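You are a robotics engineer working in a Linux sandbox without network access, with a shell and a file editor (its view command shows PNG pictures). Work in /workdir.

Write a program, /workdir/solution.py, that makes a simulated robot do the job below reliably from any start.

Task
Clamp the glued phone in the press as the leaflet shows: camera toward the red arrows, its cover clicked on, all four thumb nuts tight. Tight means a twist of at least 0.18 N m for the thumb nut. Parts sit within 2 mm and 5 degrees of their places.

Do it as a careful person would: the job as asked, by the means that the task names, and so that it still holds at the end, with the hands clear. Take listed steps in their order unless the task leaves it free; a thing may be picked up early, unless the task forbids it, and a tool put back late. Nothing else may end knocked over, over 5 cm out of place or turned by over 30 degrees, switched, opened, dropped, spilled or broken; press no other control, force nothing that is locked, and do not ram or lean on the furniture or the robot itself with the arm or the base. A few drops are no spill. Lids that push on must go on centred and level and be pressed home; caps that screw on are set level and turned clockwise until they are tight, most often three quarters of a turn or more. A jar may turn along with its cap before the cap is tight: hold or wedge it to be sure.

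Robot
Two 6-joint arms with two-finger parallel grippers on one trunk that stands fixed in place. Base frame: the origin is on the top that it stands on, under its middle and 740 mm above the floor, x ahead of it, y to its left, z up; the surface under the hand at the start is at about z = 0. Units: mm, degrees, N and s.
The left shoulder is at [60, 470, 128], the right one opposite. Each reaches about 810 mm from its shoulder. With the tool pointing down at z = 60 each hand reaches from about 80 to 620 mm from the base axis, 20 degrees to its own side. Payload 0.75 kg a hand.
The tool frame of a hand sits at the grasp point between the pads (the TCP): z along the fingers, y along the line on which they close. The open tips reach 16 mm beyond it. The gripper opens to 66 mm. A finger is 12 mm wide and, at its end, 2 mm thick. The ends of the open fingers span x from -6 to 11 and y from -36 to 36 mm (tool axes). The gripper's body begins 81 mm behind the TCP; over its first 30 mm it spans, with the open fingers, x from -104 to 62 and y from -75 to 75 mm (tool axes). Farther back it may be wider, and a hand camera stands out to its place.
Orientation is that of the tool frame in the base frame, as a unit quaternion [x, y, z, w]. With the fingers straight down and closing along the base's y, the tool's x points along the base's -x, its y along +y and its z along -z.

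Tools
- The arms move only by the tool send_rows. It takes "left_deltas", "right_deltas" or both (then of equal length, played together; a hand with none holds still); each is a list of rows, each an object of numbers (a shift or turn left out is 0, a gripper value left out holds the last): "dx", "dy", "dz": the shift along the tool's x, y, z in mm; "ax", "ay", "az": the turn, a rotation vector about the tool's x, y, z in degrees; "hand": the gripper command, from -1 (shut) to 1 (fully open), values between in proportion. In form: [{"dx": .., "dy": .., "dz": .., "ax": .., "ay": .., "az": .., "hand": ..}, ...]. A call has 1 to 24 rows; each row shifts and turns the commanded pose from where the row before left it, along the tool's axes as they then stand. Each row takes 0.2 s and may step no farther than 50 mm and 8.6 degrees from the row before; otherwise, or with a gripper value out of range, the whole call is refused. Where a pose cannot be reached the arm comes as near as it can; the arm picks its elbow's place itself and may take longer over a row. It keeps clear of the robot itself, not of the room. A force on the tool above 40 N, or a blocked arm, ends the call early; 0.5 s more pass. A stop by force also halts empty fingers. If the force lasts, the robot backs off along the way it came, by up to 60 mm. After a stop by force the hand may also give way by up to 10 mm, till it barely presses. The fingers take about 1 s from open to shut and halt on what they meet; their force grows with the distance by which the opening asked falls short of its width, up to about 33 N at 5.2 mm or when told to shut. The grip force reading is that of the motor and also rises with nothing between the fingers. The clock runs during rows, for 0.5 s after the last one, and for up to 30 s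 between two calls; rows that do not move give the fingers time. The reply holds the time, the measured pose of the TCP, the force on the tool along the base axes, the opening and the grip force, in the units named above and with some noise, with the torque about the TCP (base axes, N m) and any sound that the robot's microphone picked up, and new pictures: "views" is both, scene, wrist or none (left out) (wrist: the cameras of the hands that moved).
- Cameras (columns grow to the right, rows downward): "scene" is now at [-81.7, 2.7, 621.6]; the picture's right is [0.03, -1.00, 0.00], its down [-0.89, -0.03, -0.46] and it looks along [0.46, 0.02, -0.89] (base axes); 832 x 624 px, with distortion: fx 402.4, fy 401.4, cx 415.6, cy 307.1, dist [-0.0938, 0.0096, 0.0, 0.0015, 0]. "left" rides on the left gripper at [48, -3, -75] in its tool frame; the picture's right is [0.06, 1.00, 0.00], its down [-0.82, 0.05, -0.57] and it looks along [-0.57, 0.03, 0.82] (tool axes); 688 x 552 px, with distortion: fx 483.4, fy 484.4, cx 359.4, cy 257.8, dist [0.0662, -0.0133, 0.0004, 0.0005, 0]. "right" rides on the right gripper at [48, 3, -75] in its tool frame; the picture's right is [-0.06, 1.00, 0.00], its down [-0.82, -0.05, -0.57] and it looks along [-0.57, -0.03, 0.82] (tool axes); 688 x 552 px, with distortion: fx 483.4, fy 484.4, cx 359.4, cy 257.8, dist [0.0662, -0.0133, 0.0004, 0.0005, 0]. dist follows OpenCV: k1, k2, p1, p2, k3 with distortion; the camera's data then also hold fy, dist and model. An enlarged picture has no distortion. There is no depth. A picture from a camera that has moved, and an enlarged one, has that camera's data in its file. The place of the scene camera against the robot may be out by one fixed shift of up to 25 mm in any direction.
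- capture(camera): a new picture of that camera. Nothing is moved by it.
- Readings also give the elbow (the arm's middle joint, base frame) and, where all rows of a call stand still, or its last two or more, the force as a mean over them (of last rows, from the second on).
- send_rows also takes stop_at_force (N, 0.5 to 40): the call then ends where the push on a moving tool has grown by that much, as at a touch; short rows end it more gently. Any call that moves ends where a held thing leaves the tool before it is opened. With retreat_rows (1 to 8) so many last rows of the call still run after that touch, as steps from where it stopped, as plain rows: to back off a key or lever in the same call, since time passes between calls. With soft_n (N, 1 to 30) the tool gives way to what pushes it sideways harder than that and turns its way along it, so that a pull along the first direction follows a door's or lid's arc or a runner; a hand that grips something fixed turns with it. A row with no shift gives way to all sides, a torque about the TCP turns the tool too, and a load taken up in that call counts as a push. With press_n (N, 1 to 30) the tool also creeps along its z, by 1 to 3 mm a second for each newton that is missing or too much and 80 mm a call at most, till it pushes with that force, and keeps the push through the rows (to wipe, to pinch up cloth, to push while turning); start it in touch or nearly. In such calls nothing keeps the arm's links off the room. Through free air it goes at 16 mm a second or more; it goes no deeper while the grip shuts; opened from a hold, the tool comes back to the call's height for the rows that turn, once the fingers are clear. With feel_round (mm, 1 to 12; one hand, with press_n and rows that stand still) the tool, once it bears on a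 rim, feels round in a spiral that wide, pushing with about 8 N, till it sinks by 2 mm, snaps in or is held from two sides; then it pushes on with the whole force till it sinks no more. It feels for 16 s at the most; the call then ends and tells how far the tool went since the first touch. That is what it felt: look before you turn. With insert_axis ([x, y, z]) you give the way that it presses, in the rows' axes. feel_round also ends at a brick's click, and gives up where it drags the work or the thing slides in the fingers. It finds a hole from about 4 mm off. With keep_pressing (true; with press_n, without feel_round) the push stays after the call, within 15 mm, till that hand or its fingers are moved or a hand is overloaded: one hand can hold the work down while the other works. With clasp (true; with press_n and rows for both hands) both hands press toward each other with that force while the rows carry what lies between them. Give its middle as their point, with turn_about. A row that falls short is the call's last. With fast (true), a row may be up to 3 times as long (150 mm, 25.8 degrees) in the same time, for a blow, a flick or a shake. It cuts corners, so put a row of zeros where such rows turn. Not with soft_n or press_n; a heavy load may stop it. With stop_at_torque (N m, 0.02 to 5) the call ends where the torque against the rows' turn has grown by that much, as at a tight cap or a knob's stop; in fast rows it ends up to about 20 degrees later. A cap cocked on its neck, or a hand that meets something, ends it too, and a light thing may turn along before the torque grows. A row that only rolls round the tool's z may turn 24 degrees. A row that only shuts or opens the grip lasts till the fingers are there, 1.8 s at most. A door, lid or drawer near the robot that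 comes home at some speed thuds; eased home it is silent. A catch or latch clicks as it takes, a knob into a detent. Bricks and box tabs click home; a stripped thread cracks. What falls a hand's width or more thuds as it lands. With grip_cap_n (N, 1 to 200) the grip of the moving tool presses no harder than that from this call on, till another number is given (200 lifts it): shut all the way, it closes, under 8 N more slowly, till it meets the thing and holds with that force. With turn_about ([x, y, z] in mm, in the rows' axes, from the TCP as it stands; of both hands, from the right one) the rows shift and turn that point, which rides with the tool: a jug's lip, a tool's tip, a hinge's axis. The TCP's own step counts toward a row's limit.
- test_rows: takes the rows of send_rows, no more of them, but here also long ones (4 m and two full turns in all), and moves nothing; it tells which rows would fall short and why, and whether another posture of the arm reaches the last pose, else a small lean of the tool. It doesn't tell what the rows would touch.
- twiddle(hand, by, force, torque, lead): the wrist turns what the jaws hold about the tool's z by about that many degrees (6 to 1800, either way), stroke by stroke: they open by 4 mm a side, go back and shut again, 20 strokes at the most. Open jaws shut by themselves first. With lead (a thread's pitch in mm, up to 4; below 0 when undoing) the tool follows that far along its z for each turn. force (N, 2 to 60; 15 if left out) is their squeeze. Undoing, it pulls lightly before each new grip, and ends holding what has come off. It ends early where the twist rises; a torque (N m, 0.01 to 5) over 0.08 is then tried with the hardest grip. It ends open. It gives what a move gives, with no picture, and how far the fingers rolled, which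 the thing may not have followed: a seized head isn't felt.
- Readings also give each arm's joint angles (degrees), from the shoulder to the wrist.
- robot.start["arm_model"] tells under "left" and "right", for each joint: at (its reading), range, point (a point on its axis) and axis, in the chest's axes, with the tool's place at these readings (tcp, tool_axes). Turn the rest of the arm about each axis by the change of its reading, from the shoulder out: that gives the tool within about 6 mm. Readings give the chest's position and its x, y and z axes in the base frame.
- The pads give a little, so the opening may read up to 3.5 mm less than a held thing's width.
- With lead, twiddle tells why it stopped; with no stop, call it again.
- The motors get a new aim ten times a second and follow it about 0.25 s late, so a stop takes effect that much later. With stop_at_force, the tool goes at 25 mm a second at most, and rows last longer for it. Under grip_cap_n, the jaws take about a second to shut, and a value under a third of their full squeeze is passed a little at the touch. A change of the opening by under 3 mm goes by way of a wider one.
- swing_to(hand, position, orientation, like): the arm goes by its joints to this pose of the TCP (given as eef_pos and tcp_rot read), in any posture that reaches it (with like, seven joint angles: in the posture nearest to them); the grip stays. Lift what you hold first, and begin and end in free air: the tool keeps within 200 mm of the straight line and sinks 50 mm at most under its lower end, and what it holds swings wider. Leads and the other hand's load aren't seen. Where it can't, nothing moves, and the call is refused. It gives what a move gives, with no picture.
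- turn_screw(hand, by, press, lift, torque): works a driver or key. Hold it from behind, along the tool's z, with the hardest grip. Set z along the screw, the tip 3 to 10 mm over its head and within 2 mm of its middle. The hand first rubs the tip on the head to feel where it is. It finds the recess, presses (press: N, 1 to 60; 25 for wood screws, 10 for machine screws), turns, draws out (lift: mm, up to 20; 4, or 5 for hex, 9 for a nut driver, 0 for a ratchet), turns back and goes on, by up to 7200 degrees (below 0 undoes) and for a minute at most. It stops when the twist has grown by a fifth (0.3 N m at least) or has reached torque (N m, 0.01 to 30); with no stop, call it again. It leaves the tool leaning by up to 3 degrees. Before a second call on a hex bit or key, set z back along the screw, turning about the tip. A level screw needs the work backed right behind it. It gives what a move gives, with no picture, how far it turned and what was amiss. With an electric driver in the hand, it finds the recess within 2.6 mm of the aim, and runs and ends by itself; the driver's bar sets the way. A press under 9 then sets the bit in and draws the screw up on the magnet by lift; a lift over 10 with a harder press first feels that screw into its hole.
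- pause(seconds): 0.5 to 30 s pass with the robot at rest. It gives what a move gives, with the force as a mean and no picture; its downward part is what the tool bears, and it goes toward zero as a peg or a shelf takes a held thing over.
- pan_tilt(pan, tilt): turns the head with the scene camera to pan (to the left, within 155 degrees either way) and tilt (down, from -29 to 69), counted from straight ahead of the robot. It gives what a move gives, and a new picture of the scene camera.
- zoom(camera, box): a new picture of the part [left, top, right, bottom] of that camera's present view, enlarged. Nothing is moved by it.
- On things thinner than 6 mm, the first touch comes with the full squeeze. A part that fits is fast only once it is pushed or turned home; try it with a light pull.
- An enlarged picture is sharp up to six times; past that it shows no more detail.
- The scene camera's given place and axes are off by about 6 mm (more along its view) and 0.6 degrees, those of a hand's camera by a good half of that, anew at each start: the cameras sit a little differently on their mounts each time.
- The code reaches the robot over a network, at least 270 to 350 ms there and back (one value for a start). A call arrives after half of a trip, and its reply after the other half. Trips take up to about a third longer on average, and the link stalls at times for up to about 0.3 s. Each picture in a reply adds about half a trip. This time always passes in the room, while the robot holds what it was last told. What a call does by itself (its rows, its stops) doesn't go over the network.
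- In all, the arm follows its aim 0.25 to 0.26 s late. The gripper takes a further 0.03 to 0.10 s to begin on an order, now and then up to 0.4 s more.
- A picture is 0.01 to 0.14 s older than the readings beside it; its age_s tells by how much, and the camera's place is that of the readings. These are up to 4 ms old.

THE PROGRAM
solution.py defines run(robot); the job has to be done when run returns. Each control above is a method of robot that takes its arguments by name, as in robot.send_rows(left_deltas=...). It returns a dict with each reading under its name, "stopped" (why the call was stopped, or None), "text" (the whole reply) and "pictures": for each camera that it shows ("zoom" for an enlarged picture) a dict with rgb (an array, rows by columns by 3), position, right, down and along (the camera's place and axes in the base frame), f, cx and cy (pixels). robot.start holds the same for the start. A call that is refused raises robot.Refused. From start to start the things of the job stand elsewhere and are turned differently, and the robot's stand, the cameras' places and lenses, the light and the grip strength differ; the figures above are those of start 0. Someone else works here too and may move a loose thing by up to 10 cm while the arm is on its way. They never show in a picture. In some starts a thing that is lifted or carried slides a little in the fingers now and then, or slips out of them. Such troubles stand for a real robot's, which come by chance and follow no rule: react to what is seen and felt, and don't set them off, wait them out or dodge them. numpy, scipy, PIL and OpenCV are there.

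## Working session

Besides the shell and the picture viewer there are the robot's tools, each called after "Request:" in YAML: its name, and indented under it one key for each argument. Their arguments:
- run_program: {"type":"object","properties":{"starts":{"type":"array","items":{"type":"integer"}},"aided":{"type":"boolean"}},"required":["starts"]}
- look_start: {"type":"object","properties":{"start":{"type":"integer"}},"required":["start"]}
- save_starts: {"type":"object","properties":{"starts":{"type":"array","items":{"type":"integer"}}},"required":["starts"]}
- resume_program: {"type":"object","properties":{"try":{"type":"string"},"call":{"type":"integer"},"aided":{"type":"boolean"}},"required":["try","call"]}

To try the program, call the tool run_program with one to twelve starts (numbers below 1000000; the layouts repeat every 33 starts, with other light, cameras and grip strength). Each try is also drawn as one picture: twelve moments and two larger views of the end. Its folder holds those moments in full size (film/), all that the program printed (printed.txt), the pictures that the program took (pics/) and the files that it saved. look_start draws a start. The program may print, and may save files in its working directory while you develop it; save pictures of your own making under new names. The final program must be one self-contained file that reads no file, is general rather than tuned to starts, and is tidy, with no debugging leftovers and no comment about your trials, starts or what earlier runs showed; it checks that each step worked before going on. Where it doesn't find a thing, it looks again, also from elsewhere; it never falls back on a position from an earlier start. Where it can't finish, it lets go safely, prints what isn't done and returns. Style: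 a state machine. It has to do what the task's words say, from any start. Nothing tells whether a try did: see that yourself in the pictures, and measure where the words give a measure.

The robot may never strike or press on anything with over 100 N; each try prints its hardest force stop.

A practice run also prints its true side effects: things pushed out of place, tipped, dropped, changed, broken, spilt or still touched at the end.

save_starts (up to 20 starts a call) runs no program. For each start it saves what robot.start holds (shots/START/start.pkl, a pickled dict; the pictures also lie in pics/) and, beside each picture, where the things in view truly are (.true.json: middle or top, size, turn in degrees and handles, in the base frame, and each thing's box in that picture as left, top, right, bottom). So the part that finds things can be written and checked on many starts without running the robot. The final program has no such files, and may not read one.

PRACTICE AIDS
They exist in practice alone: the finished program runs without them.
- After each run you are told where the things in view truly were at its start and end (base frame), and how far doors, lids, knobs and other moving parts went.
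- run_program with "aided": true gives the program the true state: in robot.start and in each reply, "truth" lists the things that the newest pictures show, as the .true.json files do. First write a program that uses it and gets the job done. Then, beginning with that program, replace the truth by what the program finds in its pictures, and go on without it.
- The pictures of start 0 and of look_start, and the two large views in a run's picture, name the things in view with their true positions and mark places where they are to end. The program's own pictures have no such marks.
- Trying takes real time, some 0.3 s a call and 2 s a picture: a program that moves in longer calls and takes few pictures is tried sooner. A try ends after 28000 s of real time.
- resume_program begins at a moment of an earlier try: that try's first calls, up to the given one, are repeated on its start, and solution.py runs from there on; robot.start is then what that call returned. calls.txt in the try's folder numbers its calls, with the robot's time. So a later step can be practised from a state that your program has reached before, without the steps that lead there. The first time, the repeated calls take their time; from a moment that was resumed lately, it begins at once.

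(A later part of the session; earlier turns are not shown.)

```bash
cd /workdir && cat dev/src/50_calib.py dev/src/55_bench.py
```

```text
# ---------------------------------------------------------------------------
# Calibration: the press is the gauge for both arms and for the scene camera
# ---------------------------------------------------------------------------

# Views of the press: the hand's turn, its lean outward and sideways, and its height.
GAUGE_VIEWS = [(0, 5, 0, 160), (-35, 5, 22, 130), (-75, 15, -15, 170), (-115, 28, 5, 130), (-30, -12, -12, 130),
               (20, 20, -22, 140), (65, 12, 20, 130), (110, 28, -5, 160), (45, -5, 0, 200)]


def colour_cast(view, press):
    """The colour in which this picture shows the press's grey plate."""
    plate = np.median(view.colours_at(carry(press, circle(30, 0))), 0)
    return plate / plate.mean()


class Calibration:
    """Finds the joints' offsets, the cameras' mounts and the press's pose from pictures of the press."""

    ARM_SPREAD = np.r_[[2.5] * 6, [2.5] * 3, [0.3] * 3, 3, 3, 1.5]
    PRESS_SPREAD = np.array([15, 15, 1.5])
    SIGHT_SPREAD = np.array([0.3, 0.3, 0.3, 0.1, 0.1, 0.1])

    def __init__(self, rig, press):
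        self.rig, self.first_press, self.press = rig, press, press
        self.sightings = []
        self.values = np.zeros(3 + 2 * len(self.ARM_SPREAD))

    def adopt(self, values):
        self.press = nudged(self.first_press, np.r_[values[:2], 0, 0, 0, values[2]])
        for arm, own in zip(self.rig.arms, values[3:].reshape(2, -1)):
            arm.offsets, arm.mount, arm.footing = own[:6], nudged(arm.given_mount, own[6:12]), shift(*own[12:])

    def equations(self, arm, angles, camera):
        """How far a sighting is from the model, 120 mm ahead of the camera, and how the values change that."""
        seen, eye = self.press @ camera @ shift(z=120), arm.tool_at(angles) @ arm.mount
        ahead = eye @ shift(z=120)
        tool, by_joints = arm.chain.rates(angles + arm.offsets, carry(arm.mount, [0, 0, 120]))
        by_press = np.zeros((6, 3))
        by_press[:2, :2], by_press[:, 2] = np.eye(2), turning(UP, seen[:3, 3] - self.press[:3, 3])
        by_mount = [np.r_[axis, 0, 0, 0] for axis in tool[:3, :3].T]
        by_mount += [turning(axis, ahead[:3, 3] - eye[:3, 3]) for axis in tool[:3, :3].T]
        by_arm = np.c_[by_joints, np.array(by_mount).T, np.eye(6)[:, :3]]
        rates = np.hstack([-by_press] + [by_arm * (other is arm) for other in self.rig.arms])
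        return difference(seen, ahead) / self.SIGHT_SPREAD, rates / self.SIGHT_SPREAD[:, None]

    def solve(self):
        spread = np.r_[self.PRESS_SPREAD, self.ARM_SPREAD, self.ARM_SPREAD]
        for softness in (100, 30, 10, 3, 3):
            misses, rates = map(np.concatenate, zip(*(self.equations(*entry) for entry in self.sightings)))
            weighted = rates.T / (1 + (misses / softness) ** 2)
            self.values += np.linalg.solve(weighted @ rates + np.diag(spread ** -2),
                                           weighted @ misses - self.values / spread ** 2)
            self.adopt(self.values)

    def sight(self, arm):
        """Add a picture of the press from where the arm stands."""
        view = arm.look()
        known = sum(entry[0] is arm for entry in self.sightings)
        doubt = (45, 20, 15, 10)[min(known, 3)]
        seen, share = fit(view, PRESS, self.press, [doubt] * 3 + [6] * 3, [arm.fingers], doubt, 8)
        seen, share = fit(view, PRESS, seen, [10] * 3 + [4] * 3, [arm.fingers], slack=3)
        if share > 0.6:
            if not known:
                arm.white = arm.white * colour_cast(view, seen)
            self.sightings.append((arm, arm.angles, inverse(seen) @ view.pose))
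            self.solve()

    def calibrate(self, arm):
        for stance in GAUGE_VIEWS:
            pose = arm.looking_at(self.press[:3, 3], *stance)
            if pose is not None:
                arm.go(pose, opening=FULL_OPENING)
                self.sight(arm)
        if sum(entry[0] is arm for entry in self.sightings) < 5:
            raise Setback(f"the {arm.side} camera did not make out the press often enough")
# ---------------------------------------------------------------------------
# The bench: what lies where, as the scene camera sees it
# ---------------------------------------------------------------------------

CELL = 2.0
MAP_CORNER = np.array([-120.0, -620.0])
MAP_CELLS = (390, 620)
MAP_POINTS = np.moveaxis(np.indices(MAP_CELLS), 0, -1) * CELL + MAP_CORNER
SURVEY_HEIGHT = 10.0
CLUTTER_HEIGHT = 28.0


def cells_of(points):
    cells = np.round((np.asarray(points)[..., :2] - MAP_CORNER) / CELL).astype(int)
    cells = np.clip(cells, 0, np.array(MAP_CELLS) - 1)
    return cells[..., 0], cells[..., 1]


def widened(image, by):
    size = 2 * int(round(by / CELL)) + 1
    return cv2.dilate(image, cv2.getStructuringElement(cv2.MORPH_ELLIPSE, (size, size)))


def despeckled(mask):
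    return cv2.morphologyEx(mask.astype(np.uint8), cv2.MORPH_OPEN, np.ones((3, 3)))


def footprint(points, margin=0):
    """The cells of the map that lie under these points' hull."""
    mask = np.zeros(MAP_CELLS, np.uint8)
    corners = np.round((np.asarray(points)[:, 1::-1] - MAP_CORNER[::-1]) / CELL * 16).astype(np.int32)
    cv2.fillConvexPoly(mask, cv2.convexHull(corners), 1, shift=4)
    return widened(mask, margin) > 0


def top_view(view, height):
    """The picture as a map of the level at this height; black where it shows nothing."""
    pixels = view.pixels(np.dstack([MAP_POINTS, np.full(MAP_CELLS, float(height))]))
    return view.sample(pixels) * view.inside(pixels)[..., None]


def shadow(eye, points, margin):
    """The cells that these points' hull covers in a survey from this eye."""
    return footprint(eye + (points - eye) * ((SURVEY_HEIGHT - eye[2]) / (points[:, 2:] - eye[2])), margin)


def hsv_of(rgb):
    return np.moveaxis(cv2.cvtColor(np.atleast_3d(rgb).reshape(-1, 1, 3), cv2.COLOR_RGB2HSV).reshape(rgb.shape), -1, 0)


class Overview:
    """A picture of a camera as a map of colours. The table's own brightness tells pale from dark."""

    def __init__(self, camera):
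        view = camera.look()
        self.camera, self.eye = camera, view.eye
        self.rgb = cv2.GaussianBlur(top_view(view, SURVEY_HEIGHT), (0, 0), 0.6)
        self.hsv = hue, saturation, value = hsv_of(self.rgb)
        self.table = (np.abs(hue - 156) < 14) & (saturation > 0.22) & (saturation < 0.56)
        self.brightness = np.median(value[self.table]) if self.table.any() else 100.0

    def like(self, kind, hsv=None):
        """Where the map, or these other colours of the same camera, are of this kind's colour."""
        hue, saturation, value = self.hsv if hsv is None else hsv
        own, play, least, most = kind.colour
        alike = (np.abs(wrapped(hue - own)) <= play) & (saturation >= least) & (saturation <= most)
        return alike & (value > (0.85 if kind.pale else 0.3) * self.brightness)

    def coloured(self, view, kind, pose):
        """Whether another picture of this camera shows a part's own colour where it should."""
        face = kind.corners * ([0.987, 0.973, 0] if kind is PHONE else [0.8, 0.8, 0]) + [0, 0, kind.top]
        spots = face * [0.6, 0.6, 0] if kind.round and tilt(pose) > 60 else face
        return self.like(kind, hsv_of(view.colours_at(carry(pose, spots)))).mean() > 0.4


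def stencil(outline, yaw, radius, hole=None):
    """A filter that gives a map's mean within this outline, less its hole, turned by yaw."""
    half, fine = int(radius / CELL) + 1, 4
    image = np.zeros(((2 * half + 1) * fine,) * 2, np.float32)
    for points, value in [(part, 1) for part in outline] + ([] if hole is None else [(hole, 0)]):
        cells = (carry(turn(z=yaw), points)[:, 1::-1] / CELL + half + 0.5) * fine - 0.5
        cv2.fillConvexPoly(image, cv2.convexHull(cells.round().astype(np.int32)), value)
    image = cv2.resize(image, (2 * half + 1,) * 2, interpolation=cv2.INTER_AREA)
    return image / image.sum()


def find_press(view):
    """The press's rough pose in a scene picture: a pale plate on a dark mat, its red marks ahead."""
    top = top_view(view, PLATE_TOP)
    pale = np.log(top.min(-1) + 20)
    pale = np.minimum(pale, np.percentile(pale, 90))
    red = np.clip(top @ RED / (top.max(-1) + 20), 0, 0.4).astype(np.float32)
    plate, marks = PRESS[0].points, [body.points for body in PRESS if body.tint is RED]
    best, pose = -np.inf, None
    for yaw in range(0, 360, 10):
        inner, outer = stencil([plate], yaw, 124), stencil([box(-93, 93, -79, 79, 0, 0)], yaw, 124, plate)
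        score = cv2.filter2D(pale, -1, inner - outer) + 2 * cv2.filter2D(red, -1, stencil(marks, yaw, 124) - inner)
        if score.max() > best:
            best = score.max()
            pose = shift(*MAP_POINTS[np.unravel_index(np.argmax(score), MAP_CELLS)], PLATE_TOP) @ turn(z=yaw)
    return pose


def levelled(pose):
    return shift(*pose[:3, 3]) @ turn(z=heading(pose))


def attitudes(kind, yaw, uneven):
    """The ways in which a part may lie, the likeliest first: how it is turned and how high it is raised."""
    ways = [(turn(z=yaw), raised) for raised in sorted({kind.riser, 0}, reverse=not uneven)]
    if kind.round:
        for slope, count in [(22, 6), (45, 6)] * uneven + [(90, 9)]:
            ways += [(turn(z=bearing) @ turn(y=slope), 0)
                     for bearing in np.arange(count) * (180 if slope == 90 else 360) / count]
    elif uneven:
        slopes = (10, 0), (0, 6), (25, 0), (0, 16), (42, 0), (0, 28), (15, 10), (15, -10)
        ways += [(turn(z=yaw) @ turn(sense * x, sense * y), 0) for x, y in slopes for sense in (1, -1)]
    return ways


def right_way_round(view, kind, pose):
    """The pose, or the one with the part's ends swapped, whichever shows its token."""
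    if kind.token is None:
        return pose
    spot, sense = kind.token
    return max(pose, pose @ turn(z=180), key=lambda way: sense * view.colours_at(carry(way, circle(2.5, 0) + spot)).mean())


def tidied(kind, pose):
    """The pose with its top up, set level if it nearly is; a round part's x runs down its slope."""
    if pose[2, 2] < 0:
        pose = pose @ turn(y=180)
    if tilt(pose) < (2.5 if kind.round else 0.8):
        return levelled(pose)
    if kind.round:
        return shift(*pose[:3, 3]) @ turn(z=np.degrees(np.arctan2(pose[1, 2], pose[0, 2]))) @ turn(y=tilt(pose))
    return pose


class Bench:
    """The press with what is seated in it, the loose parts, and the heights of all that a hand could meet."""

    def __init__(self, rig, press):
        self.rig, self.press = rig, press
        self.seated, self.risers, self.misgrasps = {}, [], []
        self.undisturbed = None
        guess = press @ shift(24, 0, MAT_TOP - PLATE_TOP)
        self.mat = fit(rig.look(), MAT, guess, [20, 20, 0, 0, 0, 2], search=40, slack=5)[0]
        self.survey()

    def contents(self, press=None):
        """The seated parts, as (shape, pose)."""
        press = self.press if press is None else press
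        return [(seat.kind.shape, press @ pose) for seat, pose in self.seated.items()]

    def blockers(self, pose):
        """What could hide a loose part at this pose."""
        return [(PRESS, self.press)] + self.contents() if np.linalg.norm((pose - self.press)[:2, 3]) < 200 else []

    def survey(self):
        """Map the ground, what is fixed on it and the clutter, from a new picture of the scene camera."""
        self.overview = overview = Overview(self.rig)
        if self.undisturbed is None:
            self.undisturbed = overview.rgb
        _, saturation, value = overview.hsv
        on_mat = footprint(carry(self.mat, MAT[0].points))
        mat = widened(on_mat.astype(np.uint8), 8) & (saturation < 0.42) & (value < 0.9 * overview.brightness)
        self.clutter = despeckled(~overview.table & (mat == 0)) > 0
        self.plain = ~self.clutter

        self.ground = np.where(on_mat, MAT_TOP, 0).astype(np.float32)
        small = [carry(self.mat, peg) for peg in PEGS] + self.risers
        for shape, pose in [(PRESS, self.press)] + self.contents():
            for body in shape:
                points = carry(pose, body.points)
                self.clutter &= ~shadow(overview.eye, points, 6)
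                if body.planes is not None and (body is PRESS[0] or shape is not PRESS):
                    self.ground = np.maximum(self.ground, footprint(points) * np.float32(points[:, 2].max()))
                elif body.planes is not None:
                    small.append(points)
        self.fixed = self.ground
        for points in small:
            self.fixed = np.maximum(self.fixed, footprint(points, 2) * np.float32(points[:, 2].max()))
        self.tall = self.furniture()
        self.clutter &= self.tall == 0

    def furniture(self):
        """The heights of the robot's post and feet and of the leaflet."""
        posts = [((0, 0), 55, 45), ((0, 0), 36, 700)]
        posts += [(arm.shoulder[:2], radius, height) for arm in self.rig.arms for radius, height in ((112, 22), (72, 170))]
        tall = np.max([(np.linalg.norm(MAP_POINTS - middle, axis=-1) < radius) * height
                       for middle, radius, height in posts], 0).astype(np.float32)
        beyond = carry(inverse(self.mat), np.dstack([MAP_POINTS, np.zeros(MAP_CELLS)]))[..., 0] > 150
        paper = despeckled(self.overview.like(COVER) & beyond)
        blobs = [cv2.convexHull(blob) for blob in cv2.findContours(paper, cv2.RETR_EXTERNAL, cv2.CHAIN_APPROX_NONE)[0]]
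        blobs = [cv2.approxPolyDP(blob, 3, True)[:, 0] for blob in blobs if cv2.contourArea(blob) * CELL ** 2 > 20000]
        for blob in blobs:
            corners = blob[:, ::-1] * CELL + MAP_CORNER
            sides = [side for side in zip(corners, np.roll(corners, 1, 0)) if np.linalg.norm(side[0] - side[1]) > 150]
            if sides:
                ends = sorted(min(sides, key=lambda side: side[0][0] + side[1][0]), key=lambda end: end[1])
                along = (ends[1] - ends[0]) / np.linalg.norm(ends[1] - ends[0])
                behind, aside = np.moveaxis((MAP_POINTS - ends[0]) @ [[along[1], along[0]], [-along[0], along[1]]], -1, 0)
                under = (behind > -2) & (aside > -8) & (aside < np.linalg.norm(ends[1] - ends[0]) + 4)
                tall = np.maximum(tall, under * (5 + np.maximum(behind, 0) / np.tan(np.radians(LEAFLET_LEAN))))
        return tall.astype(np.float32)

    def obstacles(self, without=None):
        """The heights of all low things, but for the one whose corners are given."""
        clutter = self.clutter if without is None else self.clutter & ~shadow(self.overview.eye, without, 6)
        return np.maximum(np.maximum(self.fixed, self.tall), clutter * (self.ground + CLUTTER_HEIGHT))

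    def likeness(self, kind, overview):
        """A map of where a part of this kind may lie: its colour, but for the press's own and the seated parts'."""
        alike = overview.like(kind) & (self.tall == 0)
        change = np.abs(overview.rgb - self.undisturbed).max(-1) if overview is self.overview else 0
        doubles = [body.points for body in PRESS if kind.pale or (kind is RING and body.tint is RED)]
        for points in doubles:
            alike &= ~shadow(overview.eye, carry(self.press, points), 3) | (change > 0.12 * overview.brightness)
        for seat, pose in self.seated.items():
            if seat.kind is kind:
                alike &= ~shadow(overview.eye, carry(self.press @ pose, kind.corners), 3)
        return alike.astype(np.float32)

    def candidates(self, kind, overview):
        """Rough poses of what looks like a loose part of this kind, the likeliest first."""
        def grown(by):
            return circle(kind.width / 2 + by, 0) if kind.round else oblong(kind.length + 2 * by, kind.width + 2 * by, 1, 0)

        alike, radius = self.likeness(kind, overview), np.hypot(kind.length, kind.width) / 2 + 20
        yaws = [0] if kind.round else range(0, 180, 6)
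        scores = []
        for yaw in yaws:
            if kind is PHONE:
                inner, outer = stencil([grown(1)], yaw, radius, grown(-4)), stencil([grown(-7)], yaw, radius)
            else:
                inner, outer = stencil([grown(0)], yaw, radius), stencil([grown(14)], yaw, radius, grown(8))
            scores.append(cv2.filter2D(alike, -1, inner - outer))
        score, found = np.max(scores, 0), []
        while score.max() > 0.22 and len(found) < 8:
            cell = np.unravel_index(np.argmax(score), MAP_CELLS)
            pose = shift(*MAP_POINTS[cell], SURVEY_HEIGHT) @ turn(z=yaws[np.argmax([each[cell] for each in scores])])
            score[footprint(carry(pose, grown(0.3 * kind.width + 5)))] = 0
            sight = pose[:3, 3] - overview.eye
            line = overview.eye + sight * (np.arange(90.0, -1, -1)[:, None] - overview.eye[2]) / sight[2]
            pose[:3, 3] = line[np.argmax(line[:, 2] <= self.ground[cells_of(line)] + kind.top)]
            found.append(pose)
        return found

    def resting(self, kind, pose, eye, raised=0):
        """The pose, slid along the line of sight till the part rests on the ground."""
        sight = pose[:3, 3] - eye
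        for _ in range(2):
            points = carry(pose, np.vstack([kind.corners * [share, share, 1] for share in (1, 0.7, 0.4)]))
            floors = self.ground[cells_of(points)]
            lowest = np.argmin(points[:, 2])
            floor = floors[lowest] if 3 < tilt(pose) < 80 else np.percentile(floors, 60)
            pose = shift(*((floor + raised - points[lowest, 2]) * sight / sight[2])) @ pose
        return pose

    def examine(self, kind, rough, overview):
        """The exact pose of a loose part near this rough one, from an enlarged picture; None if it is none."""
        half = np.array([kind.length, kind.width]) / 2 + (22 if kind.round else 12)
        view = overview.camera.look(carry(rough, box(-half[0], half[0], -half[1], half[1], -10, 20)))
        blockers, corners = self.blockers(rough), carry(rough, kind.corners)
        uneven = bool(np.ptp(self.obstacles(corners)[footprint(corners, 6)]) > 1)
        best, best_share = None, 0.58
        for attitude, raised in attitudes(kind, heading(rough), uneven):
            pose = shift(*rough[:3, 3]) @ attitude
            if pose[:3, 2] @ (view.eye - pose[:3, 3]) < 0:
                pose = pose @ turn(y=180)
            propped = tilt(pose) > 1 or (uneven and not raised)
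            turns = [8 * propped, 8 * propped, 8]
            pose = self.resting(kind, pose, view.eye, raised)
            pose = fit(view, kind.shape, pose, [8, 8, 0, *turns], blockers, 9, 3)[0]
            pose = self.resting(kind, right_way_round(view, kind, pose), view.eye, raised)
            spread = [4, 4, 5] if propped and not kind.round else [2, 2, 0.5]
            pose, share = fit(view, kind.shape, pose, spread + turns, blockers, slack=1.2)
            share -= 0.002 * tilt(pose)
            if share > best_share + (0.02 if best is None else 0.06) and overview.coloured(view, kind, pose):
                best, best_share = pose, share
            if best_share > 0.8:
                break
        if best is None:
            return None
        return tidied(kind, max(best, self.resting(kind, best, view.eye), key=lambda pose: pose[2, 3]))

    def look_at_press(self):
        """An enlarged picture of the press, by which its pose is kept up to date."""
        for border, search, turns in ((4, 4, [0]), (40, 35, range(-12, 13, 4)), (110, 105, range(-24, 25, 6))):
            frame = carry(self.press, box(-79 - border, 79 + border, -65 - border, 65 + border, 0, 60))
            view = self.rig.look(frame)
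            press = self.press
            if len(turns) > 1:
                whole = PRESS + [body.moved(pose) for seat, pose in self.seated.items() for body in seat.kind.shape]
                press = max((fit(view, whole, press @ turn(z=yaw), [30, 30, 0, 0, 0, 4], (), search, 4) for yaw in turns),
                            key=lambda result: result[1])[0]
                view = self.rig.look(carry(press, box(-83, 83, -69, 69, 0, 60)))
            press, share = best_fit(view, PRESS, press, [3, 3, 0, 0, 0, 1], self.contents(press), 4)
            if share > 0.55:
                self.press = press
                return view
        raise Setback("the press is not to be seen")

    def inspect(self, seat, overview, view, press, blockers=()):
        """Note whether the seat holds its part, from a picture that shows the press at this pose."""
        self.seated.pop(seat, None)
        kind, goal = seat.kind, press @ shift(z=seat.rest / 2) @ seat.pose
        blockers = [*blockers, (PRESS, press)] + self.contents(press)
        spread = [0.3, 0.3, 4, 0, 0, 0] if seat.rest else [2, 2, 0, 0, 0, 2]
        pose, share = best_fit(view, kind.shape, goal, spread, blockers, 4)
        miss = difference(pose, goal)
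        in_place = np.hypot(*miss[:2]) < min(1.7, seat.play + 0.2) and abs(miss[2]) < 6 and (kind.round or abs(miss[5]) < 3)
        if share > (0.6 if kind.round else 0.75) and in_place and overview.coloured(view, kind, pose):
            self.seated[seat] = inverse(press) @ pose
        return seat in self.seated
```

```bash
cd /workdir && cat dev/src/60_plan.py dev/src/70_job.py
```

```text
# ---------------------------------------------------------------------------
# Planning: which arm takes a part, how, and where it puts it
# ---------------------------------------------------------------------------

TRAVEL_HEIGHT = 125.0
LOOK_BACK = 45.0
LEANS = (0, 12, -12, 24, -24, 35, -35, 45, -45)


def raised(pose):
    return shift(z=max(0.0, TRAVEL_HEIGHT - pose[2, 3])) @ pose


def open_width(kind):
    return min(kind.width + 11, FULL_OPENING)


def grasp_of(kind, yaw, lean):
    """The tool's pose in a part's frame. A nut is held on the axis that the hand rolls about."""
    height = kind.grip - kind.top + 5 * abs(np.sin(np.radians(lean))) * (kind is not SLEEVE)
    tip = TIP * [kind is not NUT, 1, 1]
    return shift(z=height) @ turn(z=yaw) @ turn(y=lean) @ DOWN @ shift(*-tip)


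def steepest_lean(kind):
    """How far the hand may lean while it puts a part into the press."""
    return 0 if kind is NUT else 35 if kind is BAR else 12


class Move:
    """An arm takes a part from `source` to `target` with this grasp; the target is a seat's, or a free spot."""

    def __init__(self, arm, kind, source, grasp, target, cost):
        self.arm, self.kind, self.source, self.grasp, self.target, self.cost = arm, kind, source, grasp, target, cost
        self.seat = None


class Room:
    """How much room the hand has round a part at one pose."""

    def __init__(self, bench, kind, pose, lying_there):
        self.bench, self.kind, self.pose, self.lying_there = bench, kind, pose, lying_there
        heights = bench.obstacles(carry(pose, kind.corners) if lying_there else None).astype(np.float32)
        self.firm = widened(np.maximum(bench.fixed, bench.tall), 2)
        self.near, self.wide = widened(heights, 2), widened(heights, 8)
        self.fingers = finger_points(open_width(kind))

    def stances(self, arm, lean):
        """The workable grasps with this lean as (cost, yaw, grasp), the best first."""
        kind, found = self.kind, []
        for yaw in range(0, 360, 15 if kind.round else 180):
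            grasp = grasp_of(kind, yaw, lean)
            tool = shift(z=0 if self.lying_there else kind.drop) @ self.pose @ grasp
            fingers, hand = carry(tool, self.fingers), carry(tool, HAND)
            short = max(0.0, (self.firm[cells_of(fingers)] - fingers[:, 2]).max() + (-0.8 if kind is COVER else 0.5))
            hand_room = (hand[:, 2] - self.wide[cells_of(hand)]).min()
            if tool[2, 2] > -0.64 or short > 0.6 * (kind.height - kind.grip) or hand_room < 4:
                continue
            toward = tool[:2, 3] - arm.shoulder[:2]
            roll = wrapped(heading(tool @ DOWN) - np.degrees(np.arctan2(toward[1], toward[0])))
            stretch = np.linalg.norm(carry(raised(tool), [0, 0, -200]) - arm.shoulder)
            cost = short + 0.004 * abs(roll) + 0.02 * tilt(tool) + 0.02 * max(0.0, stretch - 540)
            for heights, weight in ((self.near, 0.3), (self.wide, 0.04)):
                cost += weight * max(0.0, (heights[cells_of(fingers)] - fingers[:, 2] - short).max())
            if not self.lying_there:
                cost += 0.015 * np.clip(carry(inverse(tool), self.bench.press[:3, 3])[0] + 30, 0, 90)
            found.append((cost, yaw, grasp @ shift(z=-short)))
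        for cost, yaw, grasp in sorted(found, key=lambda stance: stance[0]):
            tool = self.pose @ grasp
            above = raised(tool @ shift(z=-LOOK_BACK * self.lying_there))
            if all(arm.workable(arm.angles_for(pose)) for pose in (above, raised(tool), tool)):
                yield cost, yaw, grasp


def best_move(arms, start, end, steepest):
    """The cheapest way to take a part from one room to another in one go; None if there is none."""
    best, kind = None, start.kind
    for lean in (lean for lean in LEANS if abs(lean) <= steepest):
        if best is not None and best.cost < 0.1 * abs(lean):
            break
        for arm in arms:
            count = 2 if kind.token else 1
            places = list(islice(end.stances(arm, lean), count))
            for (cost, yaw, grasp), (more, end_yaw, _) in product(islice(start.stances(arm, lean), count), places):
                cost += more + 0.06 * abs(lean)
                if (yaw == end_yaw or not kind.token) and (best is None or cost < best.cost):
                    best = Move(arm, kind, start.pose, grasp, end.pose @ turn(z=end_yaw - yaw), cost)
    return best


def free_spots(bench, kind, near):
    """Poses at which a part can be put down on clear, level ground, the nearest first."""
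    heights = bench.obstacles()
    taken = (heights > bench.ground) | (bench.ground > MAT_TOP) | ~bench.plain
    steps = cv2.morphologyEx(bench.ground, cv2.MORPH_GRADIENT, np.ones((3, 3))) > 0
    room, level = (cv2.distanceTransform((~mask).astype(np.uint8), cv2.DIST_L2, 5) * CELL for mask in (taken, steps))
    spots = []
    for yaw in [0] if kind.round else range(0, 180, 30):
        spine = carry(turn(z=yaw), np.linspace(-1, 1, 7)[:, None] * [(kind.length - kind.width) / 2, 0, 0])[:, :2]
        middles = MAP_POINTS[::5, ::5].reshape(-1, 2)
        cells = cells_of(middles[:, None] + spine)
        spare = np.minimum(room[cells].min(1) - 16, level[cells].min(1) - 8) - kind.width / 2
        costs = np.linalg.norm(middles - near, axis=1) - 4 * np.minimum(spare, 12)
        spots += [(cost, yaw, middle) for cost, middle in zip(costs[spare > 0], middles[spare > 0])]
    given = []
    for _, yaw, middle in sorted(spots, key=lambda spot: spot[0]):
        if all(yaw != other_yaw or np.linalg.norm(middle - other) > 30 for other_yaw, other in given):
            given.append((yaw, middle))
            yield shift(*middle, bench.ground[cells_of(middle)] + kind.top) @ turn(z=yaw)


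def plan(bench, pose, seat):
    """The next move that brings the part at this pose to the seat, or to a spot from which it can get there."""
    kind, arms = seat.kind, bench.rig.arms
    ways_up = [pose, pose @ turn(x=180)] if kind.round and tilt(pose) > 60 else [pose]
    starts = [Room(bench, kind, way, True) for way in ways_up]
    end = Room(bench, kind, bench.press @ seat.pose, False)
    if not kind.round or tilt(pose) < 5:
        move = best_move(arms, starts[0], end, steepest_lean(kind))
        if move is not None and (move.cost < 7 or not kind.round):
            move.seat = seat
            return move
    between = np.array([170.0, 0.0])
    for spot in islice(free_spots(bench, kind, between), 12):
        if best_move(arms, Room(bench, kind, spot, True), end, steepest_lean(kind)) is not None:
            moves = [best_move(arms, start, Room(bench, kind, spot, False), 45) for start in starts]
            if any(moves):
                return min(filter(None, moves), key=lambda move: move.cost)
    return None
# ---------------------------------------------------------------------------
# The job
# ---------------------------------------------------------------------------

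HOVER = 15.0
PATIENCE = 8
AIMING_OFFSETS = [(0, 0), (0, 0), (0, 1.3), (0, -1.3), (1.3, 0), (-1.3, 0)]
FIRM_GRIP, LIGHT_GRIP = 200, 14
ROLL = 160.0
# Twists as the wrist reads them, its own friction included: a nut that has come down, and one that is tight.
SNUG, TIGHT = 0.15, 0.42


def parking(arm):
    return shift(330, arm.sign * 310, 290) @ DOWN


class Job:
    """A state machine: each state is a method that does one step and returns the next state."""

    def __init__(self, robot):
        self.rig = Rig(robot)
        self.bench = None
        self.steps = leaflet_steps()
        self.move = self.held = None
        self.clicked = False
        self.tight = set()
        self.setbacks = 0

    def run(self, state):
        while state is not None:
            try:
                state = state()
            except Setback as setback:
                print(f"Setback in {state.__name__}: {setback}.")
                self.setbacks += 1
                state = self.recover if self.setbacks < PATIENCE else self.give_up

    # -- Moving about ---------------------------------------------------------

    def travel(self, arm, goal, **options):
        """Up, across and down to the goal, round the robot's post if need be."""
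        if arm.adrift:
            arm.go(raised(arm.tool), pace=20)
            arm.take_bearings()
        ends = raised(arm.tool), raised(goal)
        line = np.linspace(ends[0][:2, 3], ends[1][:2, 3], 12)
        goals = [ends[0]] if ends[0][2, 3] > arm.tool[2, 3] + 5 else []
        nearness = np.linalg.norm(line, axis=1)
        if nearness.min() < 170 and 0 < nearness.argmin() < 11:
            goals.append(shift(220, line[nearness.argmin(), 1], TRAVEL_HEIGHT + 20) @ DOWN)
        goals += [ends[1]] if ends[1][2, 3] > goal[2, 3] + 5 else []
        arm.go(*goals, goal, **options)

    def park(self):
        for arm in self.rig.arms:
            if arm.adrift or np.linalg.norm(difference(parking(arm), arm.tool)[:3]) > 30:
                self.travel(arm, parking(arm))

    def let_go(self):
        arm = self.move.arm
        self.held = None
        arm.set_opening(max(open_width(self.move.kind), arm.opening))
        arm.go(arm.tool @ shift(z=-20), pace=10, learn=False)

    # -- Working with a held part ---------------------------------------------

    def grips(self):
        """Whether the fingers stand as far apart as the part is wide."""
        return -6 < self.move.arm.opening - self.move.kind.width < 1.5

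    def look_in_hand(self, view):
        """Measure how the part lies in the fingers; tells whether it was made out."""
        arm, kind = self.move.arm, self.move.kind
        pose, view.pose = view.pose, arm.mount
        fingers = [(fingers_shape(arm.opening), np.eye(4))]
        turns = [0.2] * 3 if kind is NUT else [1, 2, 1.5]
        held, share = best_fit(view, kind.shape, self.held, [3, 0.7, 2, *turns], fingers)
        view.pose = pose
        if share < (0.5 if kind.round else 0.7) or not self.grips():
            return False
        self.held = held
        return True

    def sight_press(self, view, blockers):
        """The press's pose as a hand's camera sees it."""
        bench = self.bench
        press, share = fit(view, PRESS, bench.press, [0.7, 0.7, 0.5, 0.05, 0.05, 0.1], blockers + bench.contents(), slack=2)
        if share < 0.5:
            raise Setback("the hand's camera does not make out the press")
        return press

    def sight_seat(self):
        """The held part's pose when seated, from a picture that shows both it and the press."""
        arm, kind = self.move.arm, self.move.kind
        view = arm.look()
        if not self.look_in_hand(view):
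            raise Setback(f"the {kind.name} is not in the fingers as it should be")
        press = self.sight_press(view, [arm.fingers, (kind.shape, arm.tool @ self.held)])
        target = press @ inverse(self.bench.press) @ self.move.target
        return shift(*target[:3, 3]) @ turn(z=heading(arm.tool @ self.held)) if kind.round else target

    def holding_at(self, target, height):
        """The tool's pose that holds the part so high over the target, and the part's underside in the tool's frame."""
        return shift(z=height) @ target @ inverse(self.held), carry(self.held, [0, 0, -self.move.kind.top])

    def aim(self):
        """Bring the held part to just above its seat; returns its pose when seated."""
        arm, kind, entry = self.move.arm, self.move.kind, self.move.seat.entry
        for _ in range(4):
            target = self.sight_seat()
            miss = difference(shift(z=entry + HOVER) @ target, arm.tool @ self.held)
            if np.hypot(*miss[:2]) < 2.5 and np.abs(miss[3:]).max() < 1.5:
                return target
            arm.go(self.holding_at(target, entry + HOVER)[0], pace=10)
        raise Setback(f"the {kind.name} does not come to rest over its place")

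    def lower(self, target, height):
        """Lower the held part to this height over its seat, with a wiggle where it catches; tells if it got there."""
        arm = self.move.arm
        goal, bottom = self.holding_at(target, height - 1)
        for wiggle in (0, 0, 1.2, 2.2):
            arm.edge(goal, bottom, wiggle=wiggle, learn=False)
            if arm.miss(goal, bottom)[2] > -2:
                return True
        return False

    def sits(self):
        """Whether the hand's camera shows the held part down in its seat."""
        arm, kind, seat = self.move.arm, self.move.kind, self.move.seat
        target = self.sight_seat()
        errors = carry(arm.tool @ self.held, kind.corners) - carry(target, kind.corners)
        proud = errors[:, 2].mean() if kind.round else errors[:, 2].max()
        return np.hypot(*errors.mean(0)[:2]) < seat.play and proud < seat.rest + seat.proud

    # -- States ---------------------------------------------------------------

    def calibrate(self):
        """Find the press, and make both arms and the scene camera agree on where it is."""
        rig = self.rig
        self.park()
        rig.aim_head(0, 62)
        rough = fit(rig.scene, PRESS, find_press(rig.scene), [10, 10, 10, 1, 1, 5], search=8, slack=6)[0]
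        view = rig.look(carry(rough, box(-90, 90, -75, 75, 0, STUD_HEIGHT)))
        seen, share = fit(view, PRESS, rough, [10, 10, 10, 1, 1, 2], slack=3)
        if share < 0.6:
            raise Setback("the press is not to be seen")
        calibration = Calibration(rig, shift(*seen[:2, 3], PLATE_TOP) @ turn(z=heading(seen)))
        for arm in rig.arms:
            calibration.calibrate(arm)
            self.park()
        rig.scene.pose = calibration.press @ inverse(seen) @ rig.scene.pose
        self.bench = Bench(rig, calibration.press)
        return self.survey

    def open_seats(self):
        """The empty seats of the first step that is not complete, from left to right."""
        for step in self.steps:
            seats = [seat for seat in step if seat not in self.bench.seated]
            if seats:
                return sorted(seats, key=lambda seat: -carry(self.bench.press, seat.pose[:3, 3])[1].round(-1))
        return []

    def survey(self):
        """Look over the bench, and choose the next part and the way to move it."""
        bench = self.bench
        self.park()
        self.move = None
        bench.look_at_press()
        if not self.clicked and self.steps[2][0] in bench.seated:
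            return self.click
        seats = self.open_seats()
        if not seats:
            return self.finish
        bench.survey(self.rig.look())
        kind = seats[0].kind
        found = bench.candidates(kind)
        found[:len(seats)] = sorted(found[:len(seats)], key=lambda pose: -pose[1, 3])
        for rough in found + [bench.press @ seats[0].pose] * (not kind.round):
            pose = bench.examine(kind, rough)
            self.move = None if pose is None else plan(bench, pose, seats[0])
            if self.move is not None:
                return self.fetch
        raise Setback(f"no {kind.name} that can be taken is to be seen")

    def fetch(self):
        """Look at the part from close by, take it and lift it."""
        move = self.move
        arm, kind = move.arm, move.kind
        self.travel(arm, move.source @ move.grasp @ shift(z=-LOOK_BACK), opening=open_width(kind))
        view = arm.look()
        free = 5 if tilt(move.source) else 0.5
        blockers = [arm.fingers] + self.bench.blockers(move.source)
        pose, share = best_fit(view, kind.shape, move.source, [4, 4, 2, free, free, 3], blockers, 8)
        if share < (0.55 if kind.round else 0.75):
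            raise Setback(f"the {kind.name} is no longer where it was seen")
        pick = pose @ move.grasp
        over = pick @ shift(z=-(kind.height - kind.grip + 5))
        arm.go(over, pace=20)
        arm.settle(over, TIP, 1.2, 3, 4, 4)
        if tilt(pick) > 20:
            arm.go(pick, pace=6)
        for _ in range(3):
            miss = arm.miss(pick, TIP)
            if miss[2] < -0.9 or np.hypot(*miss[:2]) > 1.2:
                arm.edge(pick, TIP)
        arm.set_opening(0, grip_cap_n=FIRM_GRIP)
        if not self.grips():
            raise Setback(f"the fingers did not close on the {kind.name}")
        self.held = inverse(arm.tool) @ pose
        self.held[1, 3] = 0
        arm.go(shift(z=15) @ arm.tool, pace=10)
        floor = pose[2, 3] - kind.top
        if kind.riser and floor - self.bench.ground[cells_of(pose[:3, 3])] > kind.riser / 2:
            self.bench.risers.append(carry(pose, kind.corners * [1, 1, 0] - [0, 0, kind.top]))
        return self.set_down if move.seat is None else self.insert

    def set_down(self):
        """Put the part on a free spot, from where it is taken anew."""
        move = self.move
        arm = move.arm
        self.travel(arm, self.holding_at(move.target, HOVER + 5)[0])
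        self.look_in_hand(arm.look())
        arm.go(self.holding_at(move.target, 4)[0], pace=10)
        arm.go(self.holding_at(move.target, -1)[0], pace=4, learn=False)
        self.let_go()
        return self.survey

    def insert(self):
        """Lower the part into its seat; where it catches, lift it and try a little to one side."""
        move = self.move
        arm, kind, seat = move.arm, move.kind, move.seat
        self.travel(arm, self.holding_at(move.target, seat.entry + HOVER)[0])
        for offset in AIMING_OFFSETS:
            target = shift(*np.multiply(offset, kind is not ORANGE_PAD)) @ self.aim()
            arm.settle(*self.holding_at(target, seat.entry + 6), 0.7, 5 if kind.round else 0.35, 3, 5)
            if kind is COVER:
                return self.lay_cover
            heights = [seat.rest - 1] if kind is NUT else sorted({max(seat.entry - 6, 0), 0}, reverse=True)
            down = all(self.lower(target, height) for height in heights)
            if kind is NUT:
                arm.roll_to(-ROLL)
                if self.sits():
                    return self.screw_on
            elif down and (kind.round or self.sits()):
                self.let_go()
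                return self.check
            arm.go(shift(z=10) @ arm.tool, self.holding_at(target, seat.entry + HOVER)[0], pace=10, learn=False)
        raise Setback(f"the {kind.name} does not go into its place")

    def lay_cover(self):
        """Bring the fingertips just over the phone's rim, and let the cover down into it."""
        self.rig.sounds.clear()
        self.move.arm.settle(*self.holding_at(self.sight_seat(), 4.5), 0.4, 0.25, 2, 12)
        self.let_go()
        return self.check

    def check(self):
        """See that the part that was let go sits in its seat: with the scene camera, or else from close by."""
        bench, move = self.bench, self.move
        self.park()
        view = bench.look_at_press()
        if not bench.inspect(move.seat, view, bench.press):
            arm = move.arm
            self.travel(arm, move.target @ move.grasp @ shift(z=-LOOK_BACK - move.seat.entry))
            view = arm.look()
            if not bench.inspect(move.seat, view, self.sight_press(view, [arm.fingers]), [arm.fingers]):
                raise Setback(f"the {move.kind.name} does not sit in its place")
        self.setbacks = 0
        return self.survey

    def click(self):
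        """Press on the cover with shut fingers, in its middle and then toward its ends, till it snaps home."""
        arm = min(self.rig.arms, key=lambda arm: np.linalg.norm(arm.shoulder - self.bench.press[:3, 3]))
        for along, depth in ((0, 8), (40, 14), (-40, 14), (0, 25)):
            touch = self.bench.press @ shift(along, 0, 14) @ DOWN @ shift(*-TIP)
            self.travel(arm, shift(z=10) @ touch, opening=2)
            arm.edge(shift(z=-depth) @ touch, TIP, learn=False)
            arm.go(shift(z=20) @ touch, pace=10, learn=False)
            if any("snap" in sound or "click" in sound for sound in self.rig.sounds):
                self.clicked = True
                return self.survey
        del self.bench.seated[self.steps[2][0]]
        raise Setback("the cover does not click")

    def screw_on(self):
        """Start the thread with a first turn."""
        self.move.arm.roll_to(ROLL - 30, 0, grip_cap_n=LIGHT_GRIP)
        self.held = None
        return self.tighten

    def tighten(self):
        """Run the nut down stroke by stroke with a light grip, and draw it up with a firm one."""
        arm, seat = self.move.arm, self.move.seat
        middle = carry(self.bench.press @ seat.pose, [0, 0, 5 - NUT.top])
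        for _ in range(14):
            arm.roll_to(-ROLL, open_width(NUT))
            goal, tips = shift(*middle) @ turn(z=heading(arm.tool @ DOWN)) @ DOWN @ shift(z=-TIP[2]), TIP * [0, 0, 1]
            miss = arm.miss(goal, tips)
            if np.hypot(*miss[:2]) > 1.3 or miss[2] < -2:
                arm.edge(goal, tips, learn=False)
            twist = arm.roll_to(ROLL - 30, 0, grip_cap_n=LIGHT_GRIP)
            if not self.grips():
                raise Setback("the fingers lost the nut")
            if twist > SNUG:
                arm.set_opening(0, grip_cap_n=FIRM_GRIP)
            while SNUG < twist < TIGHT and arm.rolled < ROLL:
                twist = arm.roll_to(arm.rolled + 2.5)
            if twist >= TIGHT:
                self.tight.add(seat)
                self.let_go()
                return self.check
        raise Setback("the nut does not come tight")

    def recover(self):
        """Get the hands free: put back what is still held, or back away with open fingers."""
        move = self.move
        if move is not None and self.held is not None and self.grips():
            if move.seat is not None:
                move.target, move.seat = move.source, None
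            return self.set_down
        if move is not None:
            self.let_go()
        return self.calibrate if self.bench is None else self.survey

    def give_up(self):
        """Let go safely, take the hands away and say what is left to do."""
        for step in (lambda: self.recover() == self.set_down and self.set_down(), self.park):
            try:
                step()
            except Setback as setback:
                print(f"Setback while giving up: {setback}.")
        return self.finish

    def finish(self):
        """Say how the job stands."""
        seated = {} if self.bench is None else self.bench.seated
        left = [f"{seat.kind.name} not in place" for step in self.steps for seat in step if seat not in seated]
        left += ["cover not clicked on"] * (not self.clicked)
        left += ["nut not tight" for seat in self.steps[-1] if seat not in self.tight]
        print("Not done: " + ", ".join(left) + "." if left else "Done: the phone is clamped and all four nuts are tight.")


def run(robot):
    job = Job(robot)
    job.run(job.calibrate)
```

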